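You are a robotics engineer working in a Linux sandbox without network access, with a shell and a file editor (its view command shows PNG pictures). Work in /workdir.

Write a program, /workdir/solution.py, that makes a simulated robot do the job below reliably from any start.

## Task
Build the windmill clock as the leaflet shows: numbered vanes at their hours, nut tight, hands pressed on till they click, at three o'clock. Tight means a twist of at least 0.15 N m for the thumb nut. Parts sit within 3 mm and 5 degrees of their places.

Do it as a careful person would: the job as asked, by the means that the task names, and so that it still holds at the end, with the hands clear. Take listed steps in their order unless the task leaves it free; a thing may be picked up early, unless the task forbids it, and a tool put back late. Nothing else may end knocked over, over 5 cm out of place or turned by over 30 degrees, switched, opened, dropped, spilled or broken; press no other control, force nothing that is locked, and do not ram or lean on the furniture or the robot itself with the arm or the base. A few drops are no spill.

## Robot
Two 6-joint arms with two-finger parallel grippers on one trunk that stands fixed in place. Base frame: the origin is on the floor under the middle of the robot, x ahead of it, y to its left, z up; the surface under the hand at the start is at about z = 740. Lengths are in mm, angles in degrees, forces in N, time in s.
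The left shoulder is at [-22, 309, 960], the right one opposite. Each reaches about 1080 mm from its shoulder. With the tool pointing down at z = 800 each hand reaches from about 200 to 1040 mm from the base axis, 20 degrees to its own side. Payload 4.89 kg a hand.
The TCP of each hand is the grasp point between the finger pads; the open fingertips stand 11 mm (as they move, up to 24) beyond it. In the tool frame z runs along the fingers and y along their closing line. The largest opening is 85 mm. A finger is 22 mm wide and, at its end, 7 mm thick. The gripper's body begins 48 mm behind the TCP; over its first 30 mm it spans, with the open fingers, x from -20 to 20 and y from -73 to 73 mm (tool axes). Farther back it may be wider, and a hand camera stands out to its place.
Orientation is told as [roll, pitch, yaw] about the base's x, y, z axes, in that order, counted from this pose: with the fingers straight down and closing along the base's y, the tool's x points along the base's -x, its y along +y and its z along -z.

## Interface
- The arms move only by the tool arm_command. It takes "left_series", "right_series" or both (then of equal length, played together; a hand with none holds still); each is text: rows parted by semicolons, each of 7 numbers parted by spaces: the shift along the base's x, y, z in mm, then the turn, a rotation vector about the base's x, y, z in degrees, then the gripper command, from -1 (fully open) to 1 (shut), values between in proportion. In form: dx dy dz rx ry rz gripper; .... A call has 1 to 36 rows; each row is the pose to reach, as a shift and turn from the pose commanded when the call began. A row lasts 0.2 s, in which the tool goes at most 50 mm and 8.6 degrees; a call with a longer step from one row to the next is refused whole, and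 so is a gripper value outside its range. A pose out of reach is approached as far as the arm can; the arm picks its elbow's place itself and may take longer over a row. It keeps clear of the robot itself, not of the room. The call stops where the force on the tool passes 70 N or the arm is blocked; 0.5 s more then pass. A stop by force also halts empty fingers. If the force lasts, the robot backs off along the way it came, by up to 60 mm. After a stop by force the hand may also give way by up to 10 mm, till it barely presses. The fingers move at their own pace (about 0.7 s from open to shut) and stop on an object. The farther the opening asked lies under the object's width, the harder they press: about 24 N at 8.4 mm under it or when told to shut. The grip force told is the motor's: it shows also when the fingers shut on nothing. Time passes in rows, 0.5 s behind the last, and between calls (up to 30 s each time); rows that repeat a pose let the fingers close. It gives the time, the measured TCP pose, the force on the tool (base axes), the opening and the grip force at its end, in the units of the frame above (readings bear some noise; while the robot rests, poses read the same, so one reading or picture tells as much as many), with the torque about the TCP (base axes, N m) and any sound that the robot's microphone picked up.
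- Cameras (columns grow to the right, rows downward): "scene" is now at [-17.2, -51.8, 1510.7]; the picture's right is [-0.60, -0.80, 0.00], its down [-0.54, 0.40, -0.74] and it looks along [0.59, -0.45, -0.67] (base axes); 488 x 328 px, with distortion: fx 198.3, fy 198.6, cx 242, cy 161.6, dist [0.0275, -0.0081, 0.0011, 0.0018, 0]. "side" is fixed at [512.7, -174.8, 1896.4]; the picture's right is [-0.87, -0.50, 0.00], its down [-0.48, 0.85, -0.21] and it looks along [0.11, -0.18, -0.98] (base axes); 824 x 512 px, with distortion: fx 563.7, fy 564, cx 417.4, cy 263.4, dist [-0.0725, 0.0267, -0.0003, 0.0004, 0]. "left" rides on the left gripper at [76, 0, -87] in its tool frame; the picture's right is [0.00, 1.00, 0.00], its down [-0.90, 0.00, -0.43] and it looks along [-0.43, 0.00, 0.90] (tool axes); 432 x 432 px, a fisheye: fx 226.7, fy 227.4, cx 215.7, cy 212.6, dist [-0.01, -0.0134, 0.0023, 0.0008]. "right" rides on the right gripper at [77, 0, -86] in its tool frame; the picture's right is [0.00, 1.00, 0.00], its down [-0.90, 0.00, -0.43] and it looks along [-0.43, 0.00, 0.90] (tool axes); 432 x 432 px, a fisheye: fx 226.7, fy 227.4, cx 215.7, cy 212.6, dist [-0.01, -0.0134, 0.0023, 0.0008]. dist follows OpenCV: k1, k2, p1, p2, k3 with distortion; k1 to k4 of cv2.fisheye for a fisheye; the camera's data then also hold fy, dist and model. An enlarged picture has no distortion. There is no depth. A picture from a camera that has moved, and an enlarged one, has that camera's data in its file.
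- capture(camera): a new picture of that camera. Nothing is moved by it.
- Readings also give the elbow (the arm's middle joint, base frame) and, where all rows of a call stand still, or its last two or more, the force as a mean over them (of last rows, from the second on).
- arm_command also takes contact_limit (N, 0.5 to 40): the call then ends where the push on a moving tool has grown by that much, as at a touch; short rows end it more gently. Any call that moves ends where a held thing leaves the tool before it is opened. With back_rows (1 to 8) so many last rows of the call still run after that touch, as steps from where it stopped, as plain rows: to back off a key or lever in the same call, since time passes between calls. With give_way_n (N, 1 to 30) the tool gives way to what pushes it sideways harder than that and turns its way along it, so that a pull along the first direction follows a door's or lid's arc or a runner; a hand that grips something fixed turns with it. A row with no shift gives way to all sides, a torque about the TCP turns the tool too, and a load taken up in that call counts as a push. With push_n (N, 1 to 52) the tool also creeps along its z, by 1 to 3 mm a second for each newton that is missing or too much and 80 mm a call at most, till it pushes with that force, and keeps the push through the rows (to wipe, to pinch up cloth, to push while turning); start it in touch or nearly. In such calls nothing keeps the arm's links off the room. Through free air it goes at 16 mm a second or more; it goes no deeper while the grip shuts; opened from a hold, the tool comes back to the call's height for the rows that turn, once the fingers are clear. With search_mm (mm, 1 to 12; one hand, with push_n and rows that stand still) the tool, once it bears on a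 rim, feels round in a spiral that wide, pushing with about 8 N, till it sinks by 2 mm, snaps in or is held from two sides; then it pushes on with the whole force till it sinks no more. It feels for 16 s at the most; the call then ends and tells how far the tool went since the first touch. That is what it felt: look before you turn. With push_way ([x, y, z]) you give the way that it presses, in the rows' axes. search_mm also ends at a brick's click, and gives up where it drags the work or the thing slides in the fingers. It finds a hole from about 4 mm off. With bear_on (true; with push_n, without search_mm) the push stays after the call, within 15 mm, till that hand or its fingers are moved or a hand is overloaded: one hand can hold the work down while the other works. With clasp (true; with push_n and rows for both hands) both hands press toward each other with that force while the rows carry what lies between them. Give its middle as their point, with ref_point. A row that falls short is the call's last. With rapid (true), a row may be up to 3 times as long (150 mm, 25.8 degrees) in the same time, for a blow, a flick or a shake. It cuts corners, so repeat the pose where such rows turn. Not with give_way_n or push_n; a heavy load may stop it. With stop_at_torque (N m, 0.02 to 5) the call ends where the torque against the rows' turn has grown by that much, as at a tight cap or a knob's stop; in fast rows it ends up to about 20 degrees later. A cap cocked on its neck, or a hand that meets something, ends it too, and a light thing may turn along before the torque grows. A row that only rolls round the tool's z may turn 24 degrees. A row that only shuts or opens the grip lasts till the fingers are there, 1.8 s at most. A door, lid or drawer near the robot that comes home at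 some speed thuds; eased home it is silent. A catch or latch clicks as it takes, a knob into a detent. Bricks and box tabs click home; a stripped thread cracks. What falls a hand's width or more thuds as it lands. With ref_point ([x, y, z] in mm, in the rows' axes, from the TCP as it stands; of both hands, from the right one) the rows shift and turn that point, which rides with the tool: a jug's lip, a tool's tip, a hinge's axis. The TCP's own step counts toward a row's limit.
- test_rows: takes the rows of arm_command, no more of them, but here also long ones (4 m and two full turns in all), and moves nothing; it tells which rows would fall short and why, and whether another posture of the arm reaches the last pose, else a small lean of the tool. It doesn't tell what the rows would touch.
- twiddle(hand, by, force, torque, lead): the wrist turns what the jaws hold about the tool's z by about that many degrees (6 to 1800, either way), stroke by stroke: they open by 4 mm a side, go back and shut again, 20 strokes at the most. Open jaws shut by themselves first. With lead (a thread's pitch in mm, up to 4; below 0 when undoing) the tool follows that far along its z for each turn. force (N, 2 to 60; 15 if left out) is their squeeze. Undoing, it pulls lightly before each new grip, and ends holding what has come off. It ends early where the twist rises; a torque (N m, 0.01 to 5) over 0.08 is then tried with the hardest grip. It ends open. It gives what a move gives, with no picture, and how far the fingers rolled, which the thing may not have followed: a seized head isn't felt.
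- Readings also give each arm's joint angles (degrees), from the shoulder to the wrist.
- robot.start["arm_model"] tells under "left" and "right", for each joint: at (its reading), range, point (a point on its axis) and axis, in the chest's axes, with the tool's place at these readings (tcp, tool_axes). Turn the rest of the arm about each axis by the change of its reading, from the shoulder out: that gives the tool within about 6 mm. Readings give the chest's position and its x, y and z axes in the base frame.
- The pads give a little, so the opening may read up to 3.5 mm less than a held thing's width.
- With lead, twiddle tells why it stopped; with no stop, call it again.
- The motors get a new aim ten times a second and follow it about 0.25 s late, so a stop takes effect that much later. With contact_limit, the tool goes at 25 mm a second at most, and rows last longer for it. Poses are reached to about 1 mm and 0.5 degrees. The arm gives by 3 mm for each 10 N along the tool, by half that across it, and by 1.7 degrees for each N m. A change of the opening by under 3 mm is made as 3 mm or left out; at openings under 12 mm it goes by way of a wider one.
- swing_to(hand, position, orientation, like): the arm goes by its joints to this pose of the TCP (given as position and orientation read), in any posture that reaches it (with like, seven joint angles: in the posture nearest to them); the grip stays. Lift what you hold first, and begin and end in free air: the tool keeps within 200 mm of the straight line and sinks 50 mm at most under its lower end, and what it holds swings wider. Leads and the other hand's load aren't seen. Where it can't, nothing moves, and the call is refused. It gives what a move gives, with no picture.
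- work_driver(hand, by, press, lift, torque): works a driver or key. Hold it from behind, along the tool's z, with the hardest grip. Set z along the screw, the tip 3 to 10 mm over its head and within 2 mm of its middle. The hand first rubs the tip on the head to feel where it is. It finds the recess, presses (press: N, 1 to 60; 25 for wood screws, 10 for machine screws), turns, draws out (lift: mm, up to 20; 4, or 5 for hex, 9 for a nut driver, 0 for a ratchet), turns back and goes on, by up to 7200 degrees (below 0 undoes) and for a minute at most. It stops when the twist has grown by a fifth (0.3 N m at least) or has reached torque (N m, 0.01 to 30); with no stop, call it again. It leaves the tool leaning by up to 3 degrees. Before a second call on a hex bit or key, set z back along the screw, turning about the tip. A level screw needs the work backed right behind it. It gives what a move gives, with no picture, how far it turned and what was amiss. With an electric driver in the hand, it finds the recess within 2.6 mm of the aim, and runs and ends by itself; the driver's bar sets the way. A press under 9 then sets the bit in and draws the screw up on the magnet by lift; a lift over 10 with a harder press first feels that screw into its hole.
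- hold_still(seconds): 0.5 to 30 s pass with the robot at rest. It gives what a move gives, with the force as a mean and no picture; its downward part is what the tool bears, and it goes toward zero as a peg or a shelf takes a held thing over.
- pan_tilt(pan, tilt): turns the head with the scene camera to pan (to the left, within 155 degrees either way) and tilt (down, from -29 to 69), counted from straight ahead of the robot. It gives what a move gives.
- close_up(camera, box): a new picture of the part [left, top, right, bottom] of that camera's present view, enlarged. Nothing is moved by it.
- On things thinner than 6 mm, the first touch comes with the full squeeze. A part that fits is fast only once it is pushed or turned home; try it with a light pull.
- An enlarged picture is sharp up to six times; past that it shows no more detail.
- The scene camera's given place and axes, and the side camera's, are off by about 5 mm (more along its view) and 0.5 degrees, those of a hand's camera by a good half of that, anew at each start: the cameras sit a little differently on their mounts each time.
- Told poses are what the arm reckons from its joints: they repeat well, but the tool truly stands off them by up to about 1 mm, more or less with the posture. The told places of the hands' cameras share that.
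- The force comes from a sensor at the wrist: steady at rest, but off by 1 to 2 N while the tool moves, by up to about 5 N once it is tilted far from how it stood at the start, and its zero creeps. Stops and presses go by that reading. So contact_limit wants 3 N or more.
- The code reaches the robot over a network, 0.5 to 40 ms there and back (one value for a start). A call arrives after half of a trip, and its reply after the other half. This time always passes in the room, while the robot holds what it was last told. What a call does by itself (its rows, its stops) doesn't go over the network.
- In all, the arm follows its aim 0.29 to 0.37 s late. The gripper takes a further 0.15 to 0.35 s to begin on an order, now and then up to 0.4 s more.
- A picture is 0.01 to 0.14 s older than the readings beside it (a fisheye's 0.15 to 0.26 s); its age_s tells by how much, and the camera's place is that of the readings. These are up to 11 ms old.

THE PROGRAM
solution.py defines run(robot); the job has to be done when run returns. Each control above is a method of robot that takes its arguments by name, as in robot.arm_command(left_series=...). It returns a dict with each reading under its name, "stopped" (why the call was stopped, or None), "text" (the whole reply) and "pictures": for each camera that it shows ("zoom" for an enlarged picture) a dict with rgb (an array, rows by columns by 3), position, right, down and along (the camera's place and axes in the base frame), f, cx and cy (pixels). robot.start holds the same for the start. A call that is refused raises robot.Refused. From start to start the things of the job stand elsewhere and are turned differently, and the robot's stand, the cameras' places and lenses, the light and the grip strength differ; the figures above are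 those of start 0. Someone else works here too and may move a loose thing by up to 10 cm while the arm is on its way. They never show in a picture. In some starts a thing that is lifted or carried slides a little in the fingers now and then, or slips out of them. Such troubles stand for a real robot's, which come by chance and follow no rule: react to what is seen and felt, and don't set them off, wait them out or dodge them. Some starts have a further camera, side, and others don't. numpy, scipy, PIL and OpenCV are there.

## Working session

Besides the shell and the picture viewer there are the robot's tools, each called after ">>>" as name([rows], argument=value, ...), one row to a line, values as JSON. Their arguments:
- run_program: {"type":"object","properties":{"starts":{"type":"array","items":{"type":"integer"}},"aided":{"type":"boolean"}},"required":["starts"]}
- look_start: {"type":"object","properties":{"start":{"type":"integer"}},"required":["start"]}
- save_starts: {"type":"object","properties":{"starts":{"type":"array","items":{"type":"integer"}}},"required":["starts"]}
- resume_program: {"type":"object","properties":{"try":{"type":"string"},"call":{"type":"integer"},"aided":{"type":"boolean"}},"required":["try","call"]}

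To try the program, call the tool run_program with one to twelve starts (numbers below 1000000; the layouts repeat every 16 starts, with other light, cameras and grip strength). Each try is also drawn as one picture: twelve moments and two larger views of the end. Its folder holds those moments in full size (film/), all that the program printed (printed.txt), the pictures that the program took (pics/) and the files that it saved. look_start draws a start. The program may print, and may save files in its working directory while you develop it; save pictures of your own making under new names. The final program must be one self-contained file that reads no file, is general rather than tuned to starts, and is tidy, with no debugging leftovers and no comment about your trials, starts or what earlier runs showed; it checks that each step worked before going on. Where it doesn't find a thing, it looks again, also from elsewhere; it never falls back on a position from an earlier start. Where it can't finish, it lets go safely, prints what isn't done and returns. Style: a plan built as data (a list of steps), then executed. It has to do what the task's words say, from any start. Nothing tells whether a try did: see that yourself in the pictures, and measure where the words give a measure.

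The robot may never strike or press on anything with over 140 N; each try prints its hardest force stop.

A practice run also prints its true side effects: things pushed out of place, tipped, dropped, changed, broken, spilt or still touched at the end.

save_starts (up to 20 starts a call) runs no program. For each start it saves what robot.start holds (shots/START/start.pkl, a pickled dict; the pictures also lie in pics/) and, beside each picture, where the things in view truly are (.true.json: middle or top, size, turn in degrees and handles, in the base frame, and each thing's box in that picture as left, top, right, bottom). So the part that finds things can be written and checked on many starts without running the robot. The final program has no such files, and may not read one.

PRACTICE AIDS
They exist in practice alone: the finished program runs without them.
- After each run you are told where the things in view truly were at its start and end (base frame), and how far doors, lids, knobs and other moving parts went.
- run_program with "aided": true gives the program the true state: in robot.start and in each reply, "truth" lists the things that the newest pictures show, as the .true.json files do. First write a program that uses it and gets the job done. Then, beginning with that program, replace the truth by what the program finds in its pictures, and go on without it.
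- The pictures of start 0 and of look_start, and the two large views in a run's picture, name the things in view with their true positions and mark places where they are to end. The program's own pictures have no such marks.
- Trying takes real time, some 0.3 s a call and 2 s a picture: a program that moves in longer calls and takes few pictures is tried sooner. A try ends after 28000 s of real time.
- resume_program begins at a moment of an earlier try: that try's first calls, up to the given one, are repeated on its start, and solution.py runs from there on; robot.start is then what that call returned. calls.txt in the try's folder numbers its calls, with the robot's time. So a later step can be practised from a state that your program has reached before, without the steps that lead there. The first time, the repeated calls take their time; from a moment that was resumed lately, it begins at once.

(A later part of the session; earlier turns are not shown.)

```bash
cd /workdir; sed -n '/^STEP 2/,/^STEP 4/p' runs/035_start2/log.txt | cut -c1-250 | grep -v "pic \|fit survey" | head -150
```

```text
STEP 2 set vane (III at 3) call 54
  == choose (('III', 3), '[859.7 315.5 749.2 | yaw -180.0 lean 0.0]', 'left', '[15.0 -0.0 23.7 | yaw -0.0 lean 0.0]', 0.0, 40, 56, np.True_) cpu 0.0
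#55 t96/210 arm_ l approach<take  (844.6 315.5 817.8) (-0.1 0.1 -0.1) w 56.4 F (-0.1 0.0 0.3) Mz 0.0  
  == examine ('III', '[860.0 315.9 749.2 | yaw 180.0 lean 0.0]', np.float64(0.87), '(0.3 0.4 -0.0 0.0 0.0 -0.0)') cpu 0.0
#58 t98/212 arm_ l take<bring  (844.9 315.6 797.0) (-0.1 0.1 -0.1) w 56.4 F (-0.1 -0.2 0.5) Mz 0.01  
#59 t100/215 arm_ l take<bring {'contact_limit': 7} (844.5 315.6 772.7) (-0.1 0.1 -0.1) w 56.4 F (-0.5 -0.1 0.2) Mz 0.0  
#60 t102/218 arm_ l set_opening<take  (844.5 315.6 772.9) (-0.1 0.1 -0.1) w 39.6 F (-0.4 -0.1 0.4) Mz 0.0  
#61 t106/228 arm_ l carry<bring  (785.1 -72.3 811.3) (-0.2 0.2 89.8) w 39.6 F (-0.2 -0.4 0.3) Mz 0.0  
     fit measure_load 264 0.82 [785.8 -56.8 787.3 | yaw -90.0 lean 0.1] (0.8 -0.2 -0.0 -0.0 0.0 0.1)
     fit track_wheel 1698 0.55 [785.6 34.9 749.2 | yaw -0.1 lean 0.0] (0.4 -0.4 -0.0 0.0 0.0 -0.0)
     fit track_wheel 1698 0.29 [785.7 34.9 749.2 | yaw -9.4 lean 0.0] (0.6 -0.3 -0.0 0.0 -0.0 -1.3)
     fit track_wheel 1698 0.27 [785.6 35.0 749.2 | yaw -4.0 lean 0.0] (0.4 -0.2 -0.0 0.0 -0.0 0.0)
     fit track_wheel 1698 0.30 [785.5 35.0 749.2 | yaw 2.6 lean 0.0] (0.3 -0.2 -0.0 0.0 -0.0 -1.3)
     fit track_wheel 1698 0.30 [785.5 34.9 749.2 | yaw 7.8 lean 0.0] (0.4 -0.3 -0.0 0.0 -0.0 -0.2)
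#64 t110/235 arm_ l settle<set_vane {'contact_limit': 9} (785.2 -72.1 792.8) (-0.2 0.2 89.8) w 39.6 F (-0.2 0.2 3.3) Mz 0.01  
  == settle -0.1 cpu 0.0
#65 t112/237 arm_ l set_opening<let_go  (785.0 -72.1 791.7) (-0.2 0.2 89.8) w 48.3 F (-0.2 0.1 1.3) Mz 0.01  
#66 t113/238 arm_ l let_go<release  (785.1 -72.1 836.7) (-0.1 0.2 89.8) w 48.3 F (-0.1 0.0 0.0) Mz -0.02  
     fit track_wheel 1698 0.59 [785.6 34.7 749.2 | yaw -0.1 lean 0.0] (0.0 -0.2 -0.0 -0.0 0.0 -0.0)
STEP 3 set vane (VI at 6) call 68
  == choose (('VI', 6), '[700.4 -247.2 749.5 | yaw 179.8 lean 0.0]', 'left', '[24.0 -0.0 23.3 | yaw -0.0 lean 0.0]', 2.25, 42, 58, np.True_) cpu 0.0
#69 t118/243 arm_ l approach<take  (676.6 -246.9 817.9) (0.0 -0.2 0.1) w 58.4 F (-0.4 -0.3 0.0) Mz 0.01  
  == examine ('VI', '[699.9 -245.7 749.2 | yaw 180.0 lean 0.0]', np.float64(0.91), '(-0.5 1.4 -0.3 -0.0 0.0 0.2)') cpu 0.0
#72 t120/245 arm_ l take<bring  (675.6 -245.3 796.4) (0.0 -0.2 0.1) w 58.4 F (0.0 0.1 0.6) Mz 0.01  
#73 t122/247 arm_ l take<bring {'contact_limit': 7} (675.9 -245.5 772.1) (0.0 -0.2 0.1) w 58.4 F (-0.1 -0.2 0.5) Mz 0.01  
#74 t124/252 arm_ l set_opening<take  (675.9 -245.5 772.2) (0.0 -0.2 0.1) w 42.3 F (-0.1 -0.2 0.3) Mz 0.0  
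#75 t125/256 arm_ l carry<bring  (672.9 -139.4 809.7) (-0.3 -0.2 0.0) w 4.8 F (-0.1 -0.3 -0.2) Mz 0.0  STOP stopped in row 6 (left hand): the held thing left the tool; the commanded pose is now the measured one
PRINT set vane (VI at 6): the VI slipped or met something on its way
#76 t127/258 arm_ l set_opening<let_go  (673.0 -139.0 809.4) (-0.3 -0.2 0.0) w 51.3 F (-0.1 -0.4 0.2) Mz 0.0  
#77 t128/261 arm_ l let_go<free_hand  (673.5 -139.2 855.1) (-0.3 -0.2 0.1) w 51.3 F (-0.2 -0.6 -0.6) Mz -0.01  
#78 t130/264 arm_ l view<find_wheel  (819.7 34.8 959.1) (0.0 -0.2 0.0) w 51.3 F (-0.4 -0.6 0.4) Mz 0.0  
  == find_wheel [785.1 35.0 749.2 | yaw -0.0 lean 0.0] cpu 1.0
#81 t134/271 arm_ l view<amiss  (776.3 61.9 943.3) (-9.7 -17.5 1.6) w 51.3 F (-0.3 -1.1 0.9) Mz 0.02  
     fit track_wheel 1962 0.64 [785.2 35.1 749.2 | yaw -0.1 lean 0.0] (0.1 0.1 0.0 -0.0 0.0 -0.1)
  == amiss [] cpu 0.1
STEP 3 set vane (VI at 6) call 84
#85 t138/279 arm_ l park<view  (439.9 356.8 1029.8) (-0.2 -0.2 0.3) w 50.8 F (0.1 -0.3 -0.3) Mz -0.01  
#86 t141/281 arm_ r view<survey  (765.1 -138.9 1156.8) (0.2 -0.1 0.1) w 85.1 F (-0.6 -0.1 -0.2) Mz 0.0  
  == survey ((np.float64(-26.139513042304735), np.float64(-174.08437874318383), 0), [('IX', '[699.6 381.4 749.2 | yaw -0.0 lean 0.0]', np.float64(0.97)), ('plain', '[699.4 249.8 749.2 | yaw 0.0 lean 0.0]', np.float64(0.92)), ('plain', '[859.3 249.7 7
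  == choose None cpu 0.8
#92 t159/311 arm_ r view<approach  (734.0 -206.2 943.2) (0.2 -0.1 0.1) w 85.1 F (0.1 0.3 0.5) Mz 0.0  
  == examine ('VI', '[696.9 -206.5 749.2 | yaw 174.0 lean 0.0]', np.float64(0.97), '(0.3 0.4 0.0 0.0 -0.0 0.0)') cpu 0.0
  == choose None cpu 0.8
  == raking ('right', '[687.3 -242.6 774.5 | yaw 75.0 lean 0.0]', '(18.1 67.6 -0.0)') cpu 0.1
#95 t165/317 arm_ r rake<approach  (687.3 -242.3 799.3) (0.1 0.1 -105.0) w 0.0 F (-0.1 0.3 0.5) Mz -0.01  
#96 t167/319 arm_ r rake<approach {'contact_limit': 5} (687.6 -241.8 774.4) (0.1 0.1 -105.0) w 0.0 F (0.0 0.2 0.8) Mz -0.01  
#97 t171/326 arm_ r rake<approach {'contact_limit': 8} (705.6 -174.6 774.3) (0.1 0.1 -104.9) w 0.0 F (-0.4 -0.6 0.3) Mz -0.01  
#98 t172/329 arm_ r rake<approach  (705.3 -174.9 804.3) (0.1 0.1 -105.0) w 0.0 F (-0.4 -0.1 -0.5) Mz -0.03  
#99 t176/332 arm_ r view<survey  (764.8 -205.9 1157.0) (0.4 -0.1 0.2) w 0.0 F (-0.3 0.3 0.2) Mz -0.01  
  == survey ((np.float64(-26.11486724538722), np.float64(-240.79833080090438), 0), [('IX', '[699.6 381.4 749.2 | yaw -0.0 lean 0.0]', np.float64(0.97)), ('plain', '[699.4 249.8 749.2 | yaw 0.0 lean 0.0]', np.float64(0.92)), ('plain', '[859.3 249.7 74
  == choose (('VI', 6), '[702.9 -148.3 749.2 | yaw 167.9 lean 0.0]', 'right', '[10.9 0.0 29.0 | yaw -0.0 lean 36.0]', 45.05, 40, 49, np.True_) cpu 0.6
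#105 t192/356 arm_ r approach<take  (717.9 -151.4 814.7) (0.5 35.9 -11.7) w 48.8 F (-0.5 -0.9 0.7) Mz -0.09  
  == examine ('VI', '[702.3 -147.6 749.2 | yaw 168.0 lean 0.0]', np.float64(0.94), '(-0.6 0.7 -0.0 -0.0 -0.0 0.1)') cpu 0.0
#108 t194/359 arm_ r take<bring  (705.6 -148.1 797.2) (0.5 35.9 -11.7) w 48.8 F (-0.5 -1.1 0.9) Mz -0.14  
#109 t196/361 arm_ r take<bring {'contact_limit': 7} (693.4 -145.5 781.0) (1.0 35.7 -11.5) w 49.2 F (1.5 -0.8 7.0) Mz -0.18  
#110 t197/362 arm_ r set_opening<take  (693.4 -145.5 780.9) (1.0 35.7 -11.5) w 49.2 F (1.5 -0.8 6.8) Mz -0.2  
#111 t198/364 arm_ r take<bring  (717.1 -150.8 814.3) (0.5 35.8 -11.6) w 48.8 F (-1.1 -0.7 0.7) Mz -0.12  
PRINT set vane (VI at 6): the fingers did not get hold of the VI
#112 t200/367 arm_ r view<find_wheel  (807.4 8.5 959.3) (0.1 -0.2 -52.0) w 48.8 F (-0.5 -0.2 0.2) Mz -0.02  
  == find_wheel [784.8 34.0 749.2 | yaw -0.1 lean 0.0] cpu 1.0
#115 t205/372 arm_ r view<amiss  (778.4 4.1 942.2) (10.9 -17.0 -1.5) w 48.8 F (0.9 1.2 0.2) Mz -0.04  
     fit track_wheel 1962 0.69 [785.1 34.5 749.2 | yaw -0.1 lean 0.0] (0.3 0.5 0.0 0.0 -0.0 0.1)
  == amiss [] cpu 0.1
STEP 3 set vane (VI at 6) call 118
  == choose (('plain', 12), '[715.1 -118.7 748.0 | yaw -12.1 lean 3.7]', 'right', '[10.9 0.0 29.0 | yaw -0.0 lean 36.0]', 45.05, 40, 49, np.True_) cpu 0.2
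#119 t211/381 arm_ r approach<take  (710.9 -102.7 883.0) (-18.9 27.4 139.5) w 48.8 F (1.0 1.8 0.1) Mz -0.17  
#120 t213/382 arm_ r approach<take  (699.7 -119.7 813.3) (-4.5 35.4 165.2) w 48.8 F (0.7 1.5 0.5) Mz -0.12  
  == examine ('plain', '[714.2 -118.3 749.2 | yaw -12.1 lean 0.0]', np.float64(0.82), '(-0.9 0.4 1.1 -3.7 0.4 -0.0)') cpu 0.0
  == choose (('plain', 12), '[859.3 249.7 749.2 | yaw 0.0 lean 0.0]', 'left', '[6.0 0.0 24.0 | yaw 180.0 lean 0.0]', 2.25, 37, 53, np.True_) cpu 0.4
#123 t219/389 arm_ r park<approach  (475.3 -324.4 1017.6) (-2.1 -4.2 22.7) w 48.8 F (0.0 0.8 0.0) Mz -0.02  
#124 t220/390 arm_ r park<approach  (440.3 -356.9 1029.6) (0.3 -0.1 -0.1) w 48.8 F (0.3 0.6 0.1) Mz 0.01  
#125 t224/393 arm_ l approach<take  (865.6 249.4 818.7) (-0.1 -0.1 0.3) w 54.1 F (0.0 -0.3 0.4) Mz 0.01  
  == examine ('plain', '[860.6 250.0 747.8 | yaw -0.0 lean 0.4]', np.float64(0.85), '(1.3 0.2 -1.4 0.2 -0.4 -0.0)') cpu 0.2
#128 t226/396 arm_ l take<clear_wheel  (866.4 250.4 795.9) (0.4 -0.5 0.3) w 54.1 F (0.1 0.0 0.2) Mz 0.01  
#129 t228/397 arm_ l take<clear_wheel {'contact_limit': 7} (866.4 250.0 772.5) (0.4 -0.5 0.3) w 54.1 F (0.0 -0.5 0.5) Mz 0.01  
#130 t230/399 arm_ l set_opening<take  (866.5 250.0 772.6) (0.4 -0.4 0.3) w 37.3 F (-0.1 -0.5 0.6) Mz 0.01  
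  == free_spot [844.5 194.2 749.2 | yaw -0.1 lean 0.0] cpu 0.3
#131 t232/402 arm_ l carry<set_down  (850.5 194.1 792.2) (-0.1 0.1 0.3) w 37.3 F (-0.1 0.1 0.1) Mz 0.0  
#132 t235/406 arm_ l set_down<clear_wheel {'contact_limit': 4} (851.1 194.7 772.4) (0.0 -0.2 0.3) w 37.3 F (-0.4 -0.2 1.4) Mz 0.01  STOP stopped in row 10 (left hand): the force on the tool changed by as much as was asked; the commanded pose now lies
#133 t236/408 arm_ l set_opening<let_go  (851.1 194.7 772.4) (0.0 -0.2 0.3) w 46.7 F (-0.3 -0.1 0.8) Mz 0.01  
#134 t237/409 arm_ l let_go<set_down  (851.0 194.4 817.7) (0.0 -0.2 0.3) w 46.7 F (-0.1 -0.2 -0.6) Mz 0.0  
  == choose None cpu 0.9
#135 t241/413 arm_ l view<approach  (739.2 -147.5 944.2) (0.0 -0.2 0.3) w 46.7 F (-0.2 0.2 0.4) Mz 0.0  
  == examine ('VI', '[702.6 -147.1 749.2 | yaw 168.0 lean 0.0]', np.float64(0.97), '(0.3 0.5 0.0 0.0 0.0 0.1)') cpu 0.0
  == choose (('VI', 6), '[702.6 -147.1 749.2 | yaw 168.0 lean 0.0]', 'left', '[-39.0 -2.5 26.4 | yaw 180.0 lean 6.0]', 44.5, 24, 36, np.True_) cpu 0.4
  == choose (('VI', 6), '[702.6 -147.1 749.2 | yaw 168.0 lean 0.0]', 'left', '[-39.0 -2.5 26.4 | yaw 180.0 lean 6.0]', 44.5, 24, 36, np.True_) cpu 0.4
#138 t248/419 arm_ l approach<take  (742.2 -147.8 891.2) (3.2 -3.2 -145.9) w 35.6 F (0.1 -0.1 0.7) Mz -0.01  
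#139 t250/421 arm_ l approach<take  (743.1 -148.2 820.2) (5.9 0.0 168.3) w 35.6 F (-0.2 -0.3 0.7) Mz 0.01  
  == examine ('VI', '[703.1 -146.8 749.2 | yaw 168.0 lean 0.0]', np.float64(0.87), '(0.5 0.3 -0.0 -0.0 -0.0 -0.0)') cpu 0.0
#142 t252/424 arm_ l take<bring  (743.0 -150.0 799.8) (5.9 0.0 168.3) w 35.6 F (-0.1 0.5 0.1) Mz 0.0  
#143 t254/427 arm_ l take<bring {'contact_limit': 7} (742.9 -152.2 783.0) (5.8 0.0 168.3) w 35.6 F (-0.7 0.5 1.4) Mz 0.0  STOP stopped in row 6 (left hand): the force on the tool changed by as much as was asked; the commanded pose now lies on the row
#144 t255/430 arm_ l set_opening<take  (743.0 -152.2 783.0) (5.9 0.0 168.3) w 35.6 F (-0.3 0.3 1.0) Mz 0.01  
#145 t256/432 arm_ l take<bring  (744.3 -148.7 819.9) (5.9 0.0 168.3) w 35.6 F (-0.1 0.3 -0.3) Mz -0.01  
PRINT set vane (VI at 6): the fingers did not get hold of the VI
#146 t258/434 arm_ l view<find_wheel  (755.0 18.1 959.4) (-0.1 -0.2 -151.8) w 35.6 F (-0.2 -0.5 -0.1) Mz -0.01  
  == find_wheel [785.2 35.6 749.2 | yaw -0.0 lean 0.0] cpu 1.0
#149 t264/441 arm_ l view<amiss  (775.7 59.5 944.3) (-7.0 -17.7 -6.2) w 35.6 F (-0.7 -1.1 1.0) Mz 0.03  
#150 t266/442 arm_ l view<amiss  (777.1 61.9 942.8) (-9.8 -17.6 1.7) w 35.6 F (-0.4 -0.8 1.1) Mz 0.01  
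     fit track_wheel 1962 0.65 [785.1 34.8 749.2 | yaw -0.1 lean 0.0] (-0.0 -0.8 0.0 -0.0 0.0 -0.1)
  == amiss [] cpu 0.1
STEP 3 set vane (VI at 6) call 153
  == choose (('plain', 12), '[844.5 194.2 749.2 | yaw -0.1 lean 0.0]', 'left', '[6.0 0.0 24.0 | yaw 180.0 lean 0.0]', 2.25, 37, 53, np.True_) cpu 0.0
#154 t269/448 arm_ l approach<take  (851.3 193.7 817.9) (-0.3 -0.1 0.1) w 52.9 F (-0.2 0.2 0.1) Mz 0.01  
  == examine ('plain', '[844.7 194.9 749.2 | yaw 0.2 lean 0.0]', np.float64(0.81), '(0.3 0.7 0.0 0.0 -0.0 0.2)') cpu 0.0
#157 t271/452 arm_ l take<clear_wheel  (851.7 194.5 796.8) (-0.2 0.3 0.6) w 52.9 F (0.0 -0.5 0.3) Mz 0.01  
#158 t273/455 arm_ l take<clear_wheel {'contact_limit': 7} (851.9 194.6 772.5) (-0.2 0.3 0.6) w 52.9 F (0.1 -0.1 0.4) Mz 0.02  
#159 t274/459 arm_ l set_opening<take  (852.1 194.6 772.7) (-0.3 0.1 0.6) w 37.5 F (-0.2 -0.3 0.5) Mz 0.01  
  == free_spot [844.4 194.2 749.2 | yaw 149.9 lean 0.0] cpu 0.3
#160 t280/465 arm_ l carry<set_down  (840.0 197.6 791.6) (0.0 0.2 143.0) w 37.5 F (-0.5 -0.2 0.4) Mz 0.01  
#161 t281/467 arm_ l carry<set_down  (839.1 197.8 790.6) (0.0 0.2 150.7) w 37.5 F (0.0 0.0 0.0) Mz 0.02  
#162 t283/470 arm_ l set_down<clear_wheel {'contact_limit': 4} (839.1 197.5 773.1) (0.0 0.2 150.7) w 37.5 F (0.0 0.0 1.0) Mz 0.01  STOP stopped in row 9 (left hand): the force on the tool changed by as much as was asked; the commanded pose now lies o
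#163 t284/472 arm_ l set_opening<let_go  (839.1 197.5 773.1) (0.0 0.2 150.7) w 47.1 F (-0.2 -0.1 0.4) Mz 0.01  
#164 t286/473 arm_ l let_go<set_down  (839.1 197.7 817.9) (0.0 0.2 150.7) w 47.1 F (-0.1 -0.4 -0.3) Mz -0.01  
  == choose (('plain', 12), '[844.4 194.2 749.2 | yaw 149.9 lean 0.0]', 'left', '[6.0 0.0 24.0 | yaw 180.0 lean 0.0]', 2.25, 37, 53, np.True_) cpu 0.0
#165 t287/475 arm_ l approach<take  (840.2 196.4 818.1) (0.0 0.3 150.2) w 53.1 F (-0.4 0.1 0.3) Mz 0.01  
  == examine ('plain', '[846.3 194.5 749.2 | yaw 150.2 lean 0.0]', np.float64(0.83), '(1.9 0.3 0.0 0.0 -0.0 0.3)') cpu 0.0
#168 t289/478 arm_ l take<clear_wheel  (841.8 197.5 797.0) (0.0 0.3 150.2) w 53.1 F (-0.3 -0.4 0.2) Mz 0.0  
#169 t291/480 arm_ l take<clear_wheel {'contact_limit': 7} (842.0 197.1 772.7) (0.0 0.3 150.2) w 53.1 F (0.2 -0.1 0.8) Mz 0.0  
#170 t293/483 arm_ l set_opening<take  (842.0 197.1 772.9) (-0.1 0.3 150.4) w 36.8 F (-0.1 -0.0 0.6) Mz 0.01  
  == free_spot [844.5 194.2 749.2 | yaw -0.1 lean 0.0] cpu 0.3
#171 t298/490 arm_ l carry<set_down  (849.9 194.0 809.7) (-0.1 0.2 8.1) w 36.8 F (-0.2 -0.3 0.1) Mz 0.0  
#172 t299/492 arm_ l carry<set_down  (849.9 193.6 790.6) (-0.1 0.3 0.4) w 36.8 F (0.0 -0.1 0.5) Mz 0.01  
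#173 t302/497 arm_ l set_down<clear_wheel {'contact_limit': 4} (850.1 193.7 772.6) (-0.2 0.2 0.5) w 36.3 F (-0.2 0.1 1.0) Mz 0.02  STOP stopped in row 9 (left hand): the force on the tool changed by as much as was asked; the commanded pose now lies o
#174 t303/499 arm_ l set_opening<let_go  (850.1 193.7 772.6) (-0.2 0.2 0.4) w 46.0 F (-0.1 0.0 0.5) Mz 0.02  
#175 t304/500 arm_ l let_go<set_down  (850.9 193.6 817.9) (-0.2 0.2 0.4) w 46.0 F (0.0 -0.3 -0.2) Mz -0.02  
  == choose (('VI', 6), '[703.1 -146.8 749.2 | yaw 168.0 lean 0.0]', 'left', '[15.0 0.0 23.7 | yaw 180.0 lean 0.0]', 0.0, 40, 56, np.True_) cpu 0.0
#176 t309/504 arm_ l approach<take  (728.7 -63.6 874.2) (0.0 -0.1 -145.6) w 55.9 F (-0.1 0.4 0.1) Mz 0.01  
#177 t312/506 arm_ l approach<take  (689.4 -144.1 817.8) (-0.3 0.0 168.3) w 55.9 F (-0.6 -0.3 0.7) Mz 0.0  
  == examine ('VI', '[703.0 -147.1 749.2 | yaw 168.0 lean 0.0]', np.float64(0.95), '(-0.1 -0.3 0.0 0.0 0.0 0.0)') cpu 0.0
#180 t314/509 arm_ l take<bring  (689.6 -144.4 797.0) (-0.3 0.0 168.3) w 55.9 F (0.0 -0.5 0.3) Mz 0.01  
#181 t316/511 arm_ l take<bring {'contact_limit': 7} (689.3 -144.7 777.3) (-0.4 0.0 168.3) w 56.4 F (0.1 -0.1 1.4) Mz 0.01  STOP stopped in row 6 (left hand): the force on the tool changed by as much as was asked; the commanded pose now lies on the r
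#182 t316/514 arm_ l set_opening<take  (689.3 -144.7 777.4) (-0.3 0.0 168.3) w 56.4 F (0.2 0.0 1.0) Mz 0.02  
#183 t317/516 arm_ l take<bring  (689.4 -144.6 817.4) (-0.3 0.0 168.3) w 55.9 F (0.0 -0.5 0.0) Mz 0.0  
PRINT set vane (VI at 6): the fingers did not get hold of the VI
#184 t320/517 arm_ l view<find_wheel  (755.6 18.6 959.7) (-0.1 0.1 -151.6) w 55.9 F (-0.4 -0.8 -0.3) Mz 0.0  
  == find_wheel [785.3 35.6 749.2 | yaw -0.0 lean 0.0] cpu 1.0
#187 t326/524 arm_ l view<amiss  (775.7 59.5 943.9) (-7.3 -17.6 -6.1) w 55.9 F (-0.8 -0.9 1.2) Mz 0.03  
#188 t327/525 arm_ l view<amiss  (777.2 61.1 942.6) (-10.3 -17.5 1.6) w 55.9 F (-0.2 -1.0 0.7) Mz 0.01  
     fit track_wheel 1962 0.64 [785.4 34.9 749.2 | yaw -0.1 lean 0.0] (0.1 -0.7 0.0 -0.0 0.0 -0.1)
  == amiss [] cpu 0.1
STEP 3 set vane (VI at 6) call 191
  == choose (('plain', 12), '[844.5 194.2 749.2 | yaw -0.1 lean 0.0]', 'left', '[6.0 0.0 24.0 | yaw 180.0 lean 0.0]', 2.25, 37, 53, np.True_) cpu 0.0
#192 t330/531 arm_ l approach<take  (851.3 192.8 817.8) (-0.3 0.1 0.2) w 53.1 F (-0.6 -0.5 0.6) Mz 0.01  
  == examine None cpu 2.1
#195 t336/539 arm_ l view<survey  (809.6 193.4 1157.8) (-0.3 0.0 0.2) w 53.1 F (-0.2 -0.3 -0.1) Mz -0.01  
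  == survey ((np.float64(17.999999999999964), np.float64(160.00000000000003), 0), [('plain', '[699.9 315.5 749.2 | yaw 180.0 lean 0.0]', np.float64(0.96)), ('VI', '[703.0 -147.1 749.2 | yaw 168.0 lean 0.0]', np.float64(0.95)), ('IX', '[700.0 381.4 74
  == choose (('plain', 12), '[714.2 -118.3 749.2 | yaw -12.1 lean 0.0]', 'left', '[9.1 0.0 25.4 | yaw -0.0 lean 42.0]', 22.85, 40, 56, np.True_) cpu 0.1
#201 t358/571 arm_ l approach<take  (720.8 -43.5 939.0) (23.7 22.6 -142.5) w 55.9 F (-1.2 -2.1 1.5) Mz 0.13  
#202 t360/573 arm_ l approach<take  (695.0 -114.7 807.9) (-0.1 42.2 168.4) w 55.9 F (-1.2 -2.7 1.3) Mz 0.23  
  == examine ('plain', '[714.5 -117.6 749.2 | yaw -12.1 lean 0.0]', np.float64(0.82), '(0.3 0.7 -0.0 0.0 0.0 0.0)') cpu 0.0
```

View /workdir/runs/035_start2/film.png

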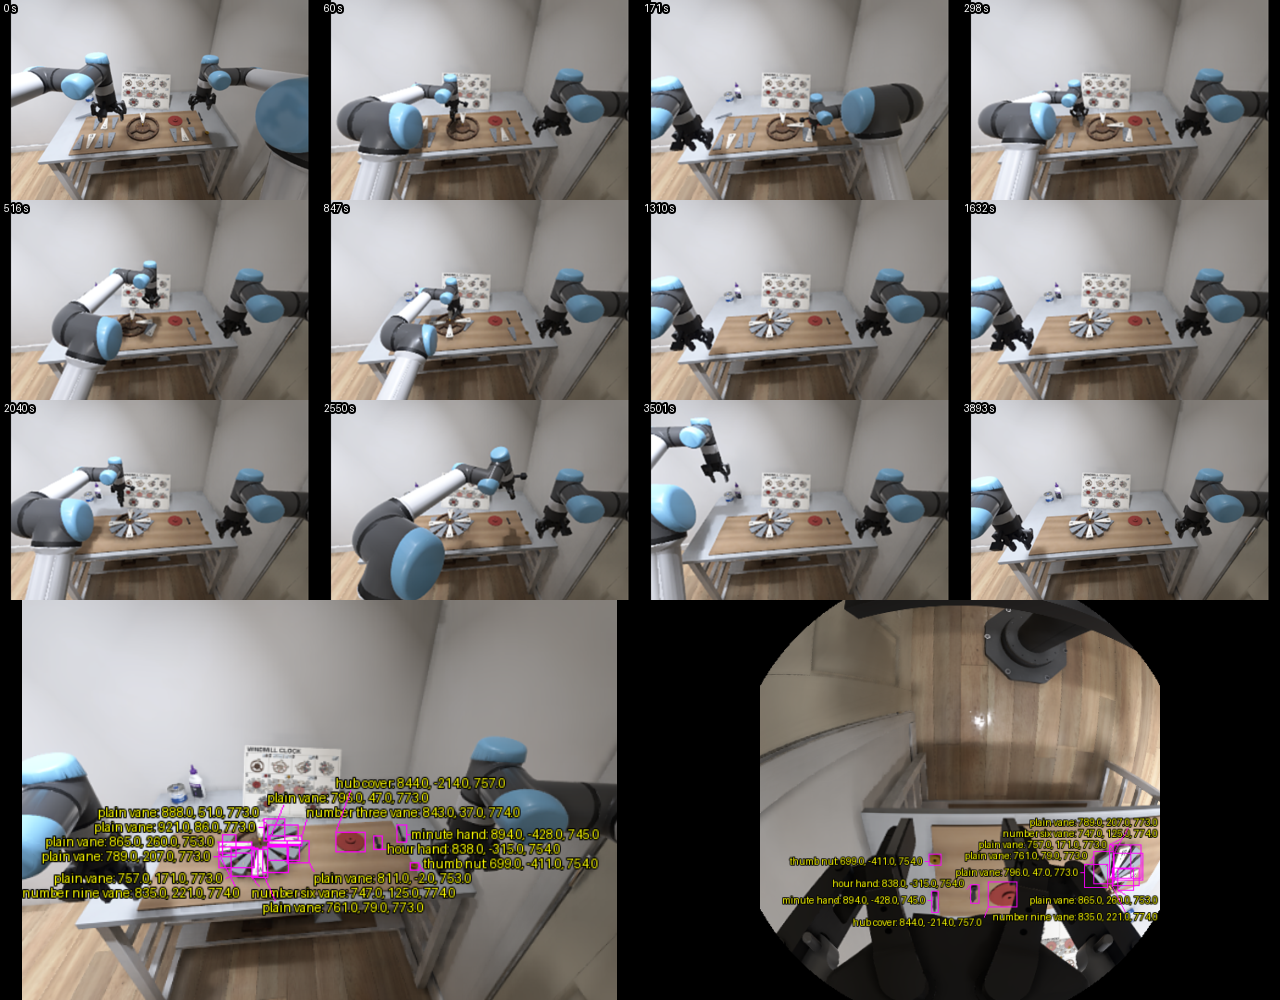

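```bash
cd /workdir && grep -n "STEP\|PRINT\|find_wheel \[\|raking\|free_spot\|STOP" runs/035_start2/log.txt | cut -c1-200 | sed -n 25,120p
```

```text
215:#181 t316/511 arm_ l take<bring {'contact_limit': 7} (689.3 -144.7 777.3) (-0.4 0.0 168.3) w 56.4 F (0.1 -0.1 1.4) Mz 0.01  STOP stopped in row 6 (left hand): the force on the tool changed by as m
218:PRINT set vane (VI at 6): the fingers did not get hold of the VI
221:  == find_wheel [785.3 35.6 749.2 | yaw -0.0 lean 0.0] cpu 1.0
228:STEP 3 set vane (VI at 6) call 191
246:#206 t364/579 arm_ l take<clear_wheel {'contact_limit': 7} (722.8 -120.6 779.8) (0.3 42.3 168.6) w 55.9 F (-1.1 -2.3 1.8) Mz 0.22  STOP stopped in row 6 (left hand): the force on the tool changed 
249:PRINT set vane (VI at 6): the fingers did not get hold of the plain
252:  == find_wheel [785.1 35.6 749.2 | yaw -0.0 lean 0.0] cpu 1.0
259:STEP 3 set vane (VI at 6) call 216
267:  == free_spot [864.5 234.2 749.1 | yaw 29.9 lean 0.0] cpu 0.3
269:#224 t391/613 arm_ l set_down<clear_wheel {'contact_limit': 4} (869.3 236.7 773.7) (0.1 0.0 30.1) w 36.8 F (-0.5 -0.3 1.6) Mz 0.02  STOP stopped in row 9 (left hand): the force on the tool changed
277:  == raking ('left', '[685.2 -184.5 774.5 | yaw -120.0 lean 0.0]', '(35.0 60.6 0.0)') cpu 0.1
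295:  == raking ('right', '[711.4 -129.5 774.5 | yaw -120.0 lean 0.0]', '(35.0 60.6 0.0)') cpu 0.1
312:  == raking ('left', '[745.0 -95.9 776.8 | yaw 75.0 lean 30.0]', '(18.1 67.6 -0.0)') cpu 0.2
316:#260 t485/788 arm_ l rake<approach {'contact_limit': 8} (754.5 -59.4 779.8) (0.3 29.9 -104.8) w 0.0 F (0.0 -2.4 -1.5) Mz 0.09  STOP stopped in row 10 (left hand): the force on the tool changed by 
330:  == raking ('left', '[664.8 -32.9 776.8 | yaw 180.0 lean 30.0]', '(70.0 0.0 0.0)') cpu 0.4
347:  == raking ('right', '[825.4 -98.6 776.9 | yaw -60.0 lean 24.0]', '(-35.0 60.6 0.0)') cpu 0.2
351:#287 t570/957 arm_ r rake<approach {'contact_limit': 8} (799.8 -52.1 778.2) (0.6 -24.2 119.8) w 0.0 F (-1.5 -0.3 3.4) Mz -0.07  STOP stopped in row 14 (right hand): the force on the tool changed b
365:  == raking ('right', '[706.1 24.1 774.5 | yaw -30.0 lean 0.0]', '(60.6 -35.0 -0.0)') cpu 0.6
371:PRINT set vane (VI at 6): the VI is not seen well enough to be grasped
374:  == find_wheel [838.6 129.0 749.2 | yaw 2.6 lean 0.0] cpu 1.0
380:STEP 3 set vane (VI at 6) call 309
396:  == free_spot [704.4 234.3 749.2 | yaw -150.1 lean 0.0] cpu 0.3
398:#324 t668/1143 arm_ l set_down<clear_wheel {'contact_limit': 4} (693.5 227.6 773.8) (-0.1 -5.7 -149.4) w 39.6 F (0.0 0.1 1.0) Mz 0.0  STOP stopped in row 9 (left hand): the force on the tool chang
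408:  == free_spot [704.4 234.3 749.2 | yaw -150.1 lean 0.0] cpu 0.3
410:#334 t683/1170 arm_ l set_down<clear_wheel {'contact_limit': 4} (693.1 227.8 773.8) (-0.1 -5.8 -150.0) w 39.6 F (-0.3 0.1 1.1) Mz 0.01  STOP stopped in row 9 (left hand): the force on the tool cha
420:  == free_spot [704.4 234.3 749.2 | yaw -150.1 lean 0.0] cpu 0.3
422:#344 t697/1198 arm_ l set_down<clear_wheel {'contact_limit': 4} (694.1 227.7 773.5) (-0.1 -5.8 -150.0) w 39.1 F (0.0 0.0 0.6) Mz 0.03  STOP stopped in row 9 (left hand): the force on the tool chan
432:  == free_spot [704.4 234.3 749.2 | yaw -150.1 lean 0.0] cpu 0.3
434:#354 t711/1226 arm_ l set_down<clear_wheel {'contact_limit': 4} (693.3 227.3 774.0) (-0.1 -5.8 -150.0) w 39.6 F (0.0 0.6 1.2) Mz 0.02  STOP stopped in row 9 (left hand): the force on the tool chan
461:STEP 4 set vane (IX at 9) call 376
472:  == free_spot [704.4 234.3 749.2 | yaw -150.1 lean 0.0] cpu 0.3
474:#387 t766/1324 arm_ l set_down<clear_wheel {'contact_limit': 4} (692.9 227.9 774.1) (-0.1 -5.9 -149.7) w 39.6 F (0.2 0.2 0.8) Mz 0.01  STOP stopped in row 9 (left hand): the force on the tool chan
484:  == free_spot [704.4 234.3 749.2 | yaw -150.1 lean 0.0] cpu 0.3
486:#397 t780/1352 arm_ l set_down<clear_wheel {'contact_limit': 4} (693.9 227.9 774.6) (-0.1 -5.9 -150.2) w 39.1 F (0.0 0.5 0.4) Mz 0.02  STOP stopped in row 9 (left hand): the force on the tool chan
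496:  == free_spot [704.4 234.3 749.2 | yaw -150.1 lean 0.0] cpu 0.3
498:#407 t795/1377 arm_ l set_down<clear_wheel {'contact_limit': 4} (693.6 227.7 773.8) (-0.1 -5.9 -150.2) w 39.6 F (0.4 0.4 1.0) Mz 0.02  STOP stopped in row 9 (left hand): the force on the tool chan
523:STEP 5 set vane (plain at 1) call 427
542:STEP 6 set vane (plain at 2) call 442
560:STEP 7 set vane (plain at 4) call 456
578:STEP 8 set vane (plain at 5) call 470
600:STEP 9 set vane (plain at 7) call 488
624:STEP 10 set vane (plain at 8) call 507
672:  == free_spot [885.0 334.2 749.1 | yaw 180.0 lean 0.0] cpu 0.5
674:#549 t1074/1906 arm_ l set_down<bring {'contact_limit': 4} (892.8 333.8 778.0) (-0.3 -11.8 0.2) w 32.9 F (-0.2 -1.1 1.5) Mz 0.04  STOP stopped in row 10 (left hand): the force on the tool changed 
694:STEP 11 set vane (plain at 10) call 565
898:PRINT set vane (plain at 10): no plain is to be seen
901:  == find_wheel [839.4 129.2 749.1 | yaw 2.5 lean 0.0] cpu 1.7
915:STEP 11 set vane (plain at 10) call 754
1097:PRINT set vane (plain at 10): no plain is to be seen
1100:  == find_wheel [839.3 129.2 749.1 | yaw 2.5 lean 0.0] cpu 1.6
1114:STEP 11 set vane (plain at 10) call 925
1427:PRINT set vane (plain at 10): no plain is to be seen
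1430:  == find_wheel [839.3 129.3 749.1 | yaw 2.5 lean 0.0] cpu 1.7
1444:STEP 11 set vane (plain at 10) call 1209
1630:PRINT set vane (plain at 10): no plain is to be seen
1633:  == find_wheel [839.0 129.0 749.1 | yaw 2.5 lean 0.0] cpu 1.5
1647:STEP 11 set vane (plain at 10) call 1383
1829:PRINT set vane (plain at 10): no plain is to be seen
1832:  == find_wheel [839.1 129.3 749.1 | yaw 2.5 lean 0.0] cpu 1.5
1846:STEP 11 set vane (plain at 10) call 1554
1971:PRINT set vane (plain at 10): no camera gets a view of [668. 669. 765.]
1974:  == find_wheel [838.6 129.1 749.1 | yaw 2.6 lean 0.0] cpu 1.5
1988:STEP 11 set vane (plain at 10) call 1675
1990:PRINT set vane (plain at 10): no camera gets a view of [668. 669. 765.]
1993:PRINT reached step 11 of 21 calls 1676 t 3893.0 real 7001
```

```bash
cd /workdir && for r in 035_start4 035_start15 032_start13; do echo "== $r"; grep -B9 "PRINT.*did not get hold" runs/$r/log.txt | grep -v "pic " | cut -c1-260; done; for r in 035_start3 035_start8 035_start12; do echo "== $r"; grep -B2 -A14 "PRINT.*slipped" runs/$r/log.txt | grep  "left the tool\|== \|set_opening<take" | cut -c1-230; done
```

```text
== 035_start4
STEP 2 set vane (III at 3) call 54
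  == choose (('III', 3), '[859.6 314.9 749.3 | yaw 179.8 lean 0.0]', 'left', '[15.0 -0.0 23.7 | yaw -0.0 lean 0.0]', 0.0, 40, 56, np.True_) cpu 0.0
#55 t98/217 arm_ l approach<take  (844.8 315.0 818.1) (-0.1 -0.2 0.1) w 56.3 F (0.1 -0.3 0.7) Mz -0.01  
  == examine ('III', '[860.3 315.7 749.3 | yaw 179.8 lean 0.0]', np.float64(0.89), '(0.7 0.8 -0.0 0.0 0.0 -0.0)') cpu 0.0
#58 t100/221 arm_ l take<bring  (845.5 316.1 797.3) (-0.1 -0.2 0.1) w 56.3 F (-0.3 -0.7 0.4) Mz 0.0  
#59 t102/224 arm_ l take<bring {'contact_limit': 7} (845.6 315.8 777.5) (0.2 -0.2 0.1) w 56.3 F (0.0 -0.6 1.3) Mz 0.0  STOP stopped in row 6 (left hand): the force on the tool changed by as much as was asked; the commanded pose now lies on the row's line, as f
#60 t103/226 arm_ l set_opening<take  (845.6 315.8 777.5) (0.1 -0.2 0.1) w 56.3 F (0.1 -0.7 1.3) Mz 0.0  
#61 t104/227 arm_ l take<bring  (846.1 316.0 817.9) (0.1 -0.2 0.1) w 56.3 F (0.3 -1.1 0.7) Mz 0.0  
PRINT set vane (III at 3): the fingers did not get hold of the III
== 035_start15
STEP 12 set vane (plain at 11) call 219
  == choose (('plain', 11), '[957.7 456.4 746.6 | yaw -42.9 lean 6.7]', 'left', '[-4.9 -6.8 23.4 | yaw -174.3 lean 25.2]', 55.15, 32, 44, np.False_) cpu 0.0
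#220 t345/547 arm_ l approach<take  (948.9 442.8 811.5) (14.5 11.8 -38.4) w 44.4 F (0.6 0.5 2.0) Mz 0.07  
  == examine ('plain', '[957.8 457.2 745.5 | yaw -42.6 lean 7.3]', np.float64(0.67), '(0.1 0.7 -1.2 -0.8 1.0 0.2)') cpu 1.3
#223 t348/552 arm_ l take<bring  (949.6 451.1 791.7) (13.4 12.2 -38.6) w 44.4 F (0.4 0.1 1.7) Mz 0.06  
#224 t350/555 arm_ l take<bring {'contact_limit': 7} (949.5 455.7 778.2) (13.3 12.2 -38.6) w 44.4 F (-0.2 0.6 3.2) Mz 0.05  STOP stopped in row 6 (left hand): the force on the tool changed by as much as was asked; the commanded pose now lies on the row's line,
#225 t351/557 arm_ l set_opening<take  (949.6 455.5 778.3) (13.4 12.2 -38.6) w 44.4 F (0.2 0.7 2.5) Mz 0.06  
#226 t352/559 arm_ l take<bring  (950.5 444.3 811.3) (13.4 12.2 -38.6) w 44.4 F (0.4 0.7 1.2) Mz 0.06  
PRINT set vane (plain at 11): the fingers did not get hold of the plain
--
STEP 12 set vane (plain at 11) call 242
  == choose (('plain', 11), '[957.8 457.2 745.5 | yaw -42.6 lean 7.3]', 'left', '[-4.9 -6.8 23.4 | yaw -174.3 lean 25.2]', 55.15, 32, 44, np.False_) cpu 0.0
#243 t368/585 arm_ l approach<take  (950.4 444.7 811.1) (13.4 12.1 -38.5) w 44.4 F (0.8 -0.1 1.5) Mz 0.09  
  == examine ('plain', '[957.7 457.1 745.4 | yaw -42.6 lean 7.6]', np.float64(0.72), '(-0.0 -0.0 -0.1 -0.3 0.2 -0.1)') cpu 0.3
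#246 t371/588 arm_ l take<bring  (950.0 451.2 791.4) (13.4 12.1 -38.5) w 44.4 F (0.1 -0.1 1.8) Mz 0.06  
#247 t372/591 arm_ l take<bring {'contact_limit': 7} (949.8 455.3 778.2) (13.3 12.1 -38.5) w 44.4 F (0.4 0.3 2.4) Mz 0.07  STOP stopped in row 5 (left hand): the force on the tool changed by as much as was asked; the commanded pose now lies on the row's line, 
#248 t373/593 arm_ l set_opening<take  (949.8 455.2 778.3) (13.4 12.1 -38.5) w 44.4 F (0.3 0.3 2.0) Mz 0.04  
#249 t374/595 arm_ l take<bring  (950.6 445.1 812.3) (12.9 12.0 -38.7) w 44.4 F (0.5 -0.1 1.3) Mz 0.04  
PRINT set vane (plain at 11): the fingers did not get hold of the plain
== 032_start13
  == choose (('plain', 8), '[960.4 251.4 748.5 | yaw 0.3 lean 0.0]', 'left', '[12.7 0.0 24.8 | yaw 180.0 lean 6.0]', 1.7999999999999998, 40, 56, np.True_) cpu 0.0
#190 t312/573 arm_ l approach<take  (968.1 251.5 818.0) (0.0 -5.9 0.3) w 55.6 F (0.3 -0.7 -0.1) Mz 0.01  
  == examine ('plain', '[959.3 250.0 748.5 | yaw 0.4 lean 0.0]', np.float64(0.87), '(-1.1 -1.3 -0.0 0.0 0.0 0.1)') cpu 0.0
#193 t314/578 arm_ l take<bring  (969.4 250.3 797.2) (0.0 -5.9 0.3) w 55.6 F (-0.1 -1.0 -0.5) Mz 0.02  
#194 t316/581 arm_ l take<bring {'contact_limit': 7} (971.9 250.0 772.7) (0.0 -5.9 0.3) w 55.6 F (0.3 -1.4 -0.1) Mz 0.04  
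#195 t318/586 arm_ l set_opening<take  (971.8 249.9 773.7) (0.0 -5.9 0.3) w 0.0 F (0.3 -1.2 1.1) Mz 0.02  
#196 t319/591 arm_ l set_opening<take  (971.8 250.3 772.9) (0.0 -5.9 0.3) w 56.1 F (0.5 -1.0 0.5) Mz 0.02  
#197 t320/592 arm_ l take<bring  (967.4 249.7 818.2) (0.0 -5.9 0.3) w 56.1 F (0.6 -0.3 -1.1) Mz 0.0  
PRINT set vane (plain at 8): the fingers did not get hold of the plain
== 035_start3
#154 t249/417 arm_ l set_opening<take  (924.8 199.6 773.2) (0.0 0.0 0.1) w 39.6 F (0.1 0.4 1.4) Mz 0.01  
#155 t250/421 arm_ l carry<bring  (877.4 128.9 811.2) (0.0 -0.1 -39.8) w 0.0 F (0.4 0.3 0.0) Mz 0.0  STOP stopped in row 7 (left hand): the held thing left the tool; the commanded pose is now the measured one
  == find_wheel [835.5 -14.8 749.0 | yaw 0.0 lean 0.0] cpu 1.4
#425 t716/1647 arm_ r set_opening<take  (854.0 -364.8 774.9) (0.1 0.2 -0.1) w 17.2 F (-0.9 -0.2 0.5) Mz 0.01  
#426 t718/1653 arm_ r carry<bring  (847.1 -229.8 811.7) (-0.2 -0.2 -34.5) w 0.0 F (-0.8 -0.8 0.0) Mz -0.01  STOP stopped in row 7 (right hand): the held thing left the tool; the commanded pose is now the measured one
  == find_wheel [834.7 -14.2 749.0 | yaw -0.2 lean 0.0] cpu 1.9
  == survey ((np.float64(11.389891278597338), np.float64(-232.9168662668598), 0), [('minute hand', '[852.5 -448.2 749.0 | yaw -0.8 lean 0.0]', np.float64(0.85)), ('hour hand', '[848.1 -276.4 749.0 | yaw -26.5 lean 0.0]', np.float6
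  == choose (('hour hand', 3), '[848.1 -276.4 749.0 | yaw -26.5 lean 0.0]', 'right', '[-0.0 0.0 25.5 | yaw 180.0 lean 0.0]', 0.0, 18, 34, np.True_) cpu 0.0
== 035_start8
#124 t225/378 arm_ r set_opening<take  (770.8 -229.5 774.0) (-0.2 -12.1 -0.1) w 42.8 F (-0.3 0.2 0.1) Mz 0.01  
#125 t226/380 arm_ r carry<bring  (819.1 -181.1 811.8) (-0.3 -11.4 -9.0) w 0.0 F (0.0 -0.3 -0.9) Mz 0.02  STOP stopped in row 5 (right hand): the held thing left the tool; the commanded pose is now the measured one
  == find_wheel [836.2 -15.1 748.3 | yaw 0.0 lean 0.0] cpu 1.2
  == amiss [] cpu 0.2
== 035_start12
#144 t227/404 arm_ l set_opening<take  (684.2 315.4 773.4) (0.2 -0.1 0.0) w 40.0 F (-0.2 0.2 0.7) Mz 0.0  
#145 t228/407 arm_ l carry<bring  (685.6 236.2 798.5) (0.1 0.1 7.2) w 0.0 F (0.0 0.0 0.4) Mz -0.02  STOP stopped in row 5 (left hand): the held thing left the tool; the commanded pose is now the measured one
  == find_wheel [784.1 34.7 749.7 | yaw 0.5 lean 0.0] cpu 1.4
```

```bash
cd /workdir && grep -A32 "PRINT.*did not get hold" runs/035_start4/log.txt | grep "== examine\|== choose" | head -4 | cut -c1-200; cat tmp/p1s.sh; cat tmp/p1.py 2>/dev/null | head -70
```

```text
  == choose (('III', 3), '[860.3 315.7 749.3 | yaw 179.8 lean 0.0]', 'left', '[33.0 -0.0 22.9 | yaw -0.0 lean 0.0]', 4.5, 45, 61, np.True_) cpu 0.0
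  == examine None cpu 1.1
  == choose (('III', 3), '[885.8 330.9 749.3 | yaw 179.9 lean 0.0]', 'left', '[-39.0 -0.0 25.2 | yaw -0.0 lean 0.0]', 19.5, 24, 33, np.True_) cpu 0.1
  == examine ('III', '[886.4 331.2 749.3 | yaw 180.0 lean 0.0]', np.float64(0.96), '(0.6 0.3 -0.0 -0.0 0.0 0.0)') cpu 0.0
python3 < tmp/p1.py 2>&1 | python3 -c "
import sys,re
for l in sys.stdin:
    s=l.strip()
    items=re.split(r' \| (?=[a-zA-Z]+[0-9]+:|draw)',s)
    print(items[0][:140]); print('     ','\n      '.join(i for i in items[1:] if 'RELAY' in i or 'RAKE' in i or 'NONE' in i or re.search(r'p(3[0-9]|4[0-9]|5[0-9])',i)))
"
from lab import *
L=pickle.load(open('tmp/layouts.pkl','rb'))
RP,RW=Arm.pose,Arm.width
def plan(n,parts,wheel,board,only=None):
    J=Job(FakeRobot(n)); S=J.scene; S.wheel,S.board=wheel,board; S.loose=[Part(k,p) for k,p in parts]
    out=[]; t0=time.time()
    for step,kind,hour in [s for s in PLAN if s.kind and s.action!='tighten_nut']:
        if step=='set_vane' and hour==3:
            sh=lambda arm: arm.SPARE_REACH+2-arm.posture(S.wheel@shift(z=110)@DOWN).spare
            arm=S.arms[0]
            if sh(arm)>0:
                out.append('draw %.0f %s'%(sh(arm),ps(inv(S.wheel)@J.planner.rim_grasp(arm)))); S.wheel=shift(*(sh(arm)+2)*unit((arm.base-S.wheel[:3,3])*(1,1,0)))@S.wheel
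        part,arm,g,direct=J.planner.choose(kind,hour)
        if g is None:
            try: a,t,s=J.planner.raking(part); out.append(f'{kind}{hour}:RAKE {a.side} {ps(t)} {s.round()}')
            except Trouble as e: out.append(f'{kind}{hour}:NONE')
            S.loose.remove(part); continue
        S.working=arm; S.loose.remove(part)
        s=f'{kind[:3]}{hour}:{arm.side[0]} x{(g.tool@shift(z=fingertip(g.width)))[0,3]:.0f} p{lean(g.tool):.0f} c{g.cost:.0f}'
        if not direct:
            Arm.pose=property(lambda s:s._p); Arm.width=property(lambda s:s._w)
            arm._p=part.pose@g.tool; arm._w=g.width
            t1=time.time()
            try:
                spot=J.planner.free_spot(Load(arm,kind,hour,inv(g.tool)))
                S.loose.append(Part(kind,spot)); part,arm,g,direct=J.planner.choose(kind,hour); S.loose.remove(part)
                s+=f' RELAY{ps(inv(board)@spot)} {time.time()-t1:.1f}s {arm.side[0]} p{lean(g.tool):.0f} {direct}'
            except Trouble as e: s+=' RELAY '+str(e)
            Arm.pose,Arm.width=RP,RW
        S.mounted.append((kind,hour)); out.append(s)
    print(n,ps(wheel),'%.1fs'%(time.time()-t0),' | '.join(out))
for n in L: plan(n,*L[n])
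```

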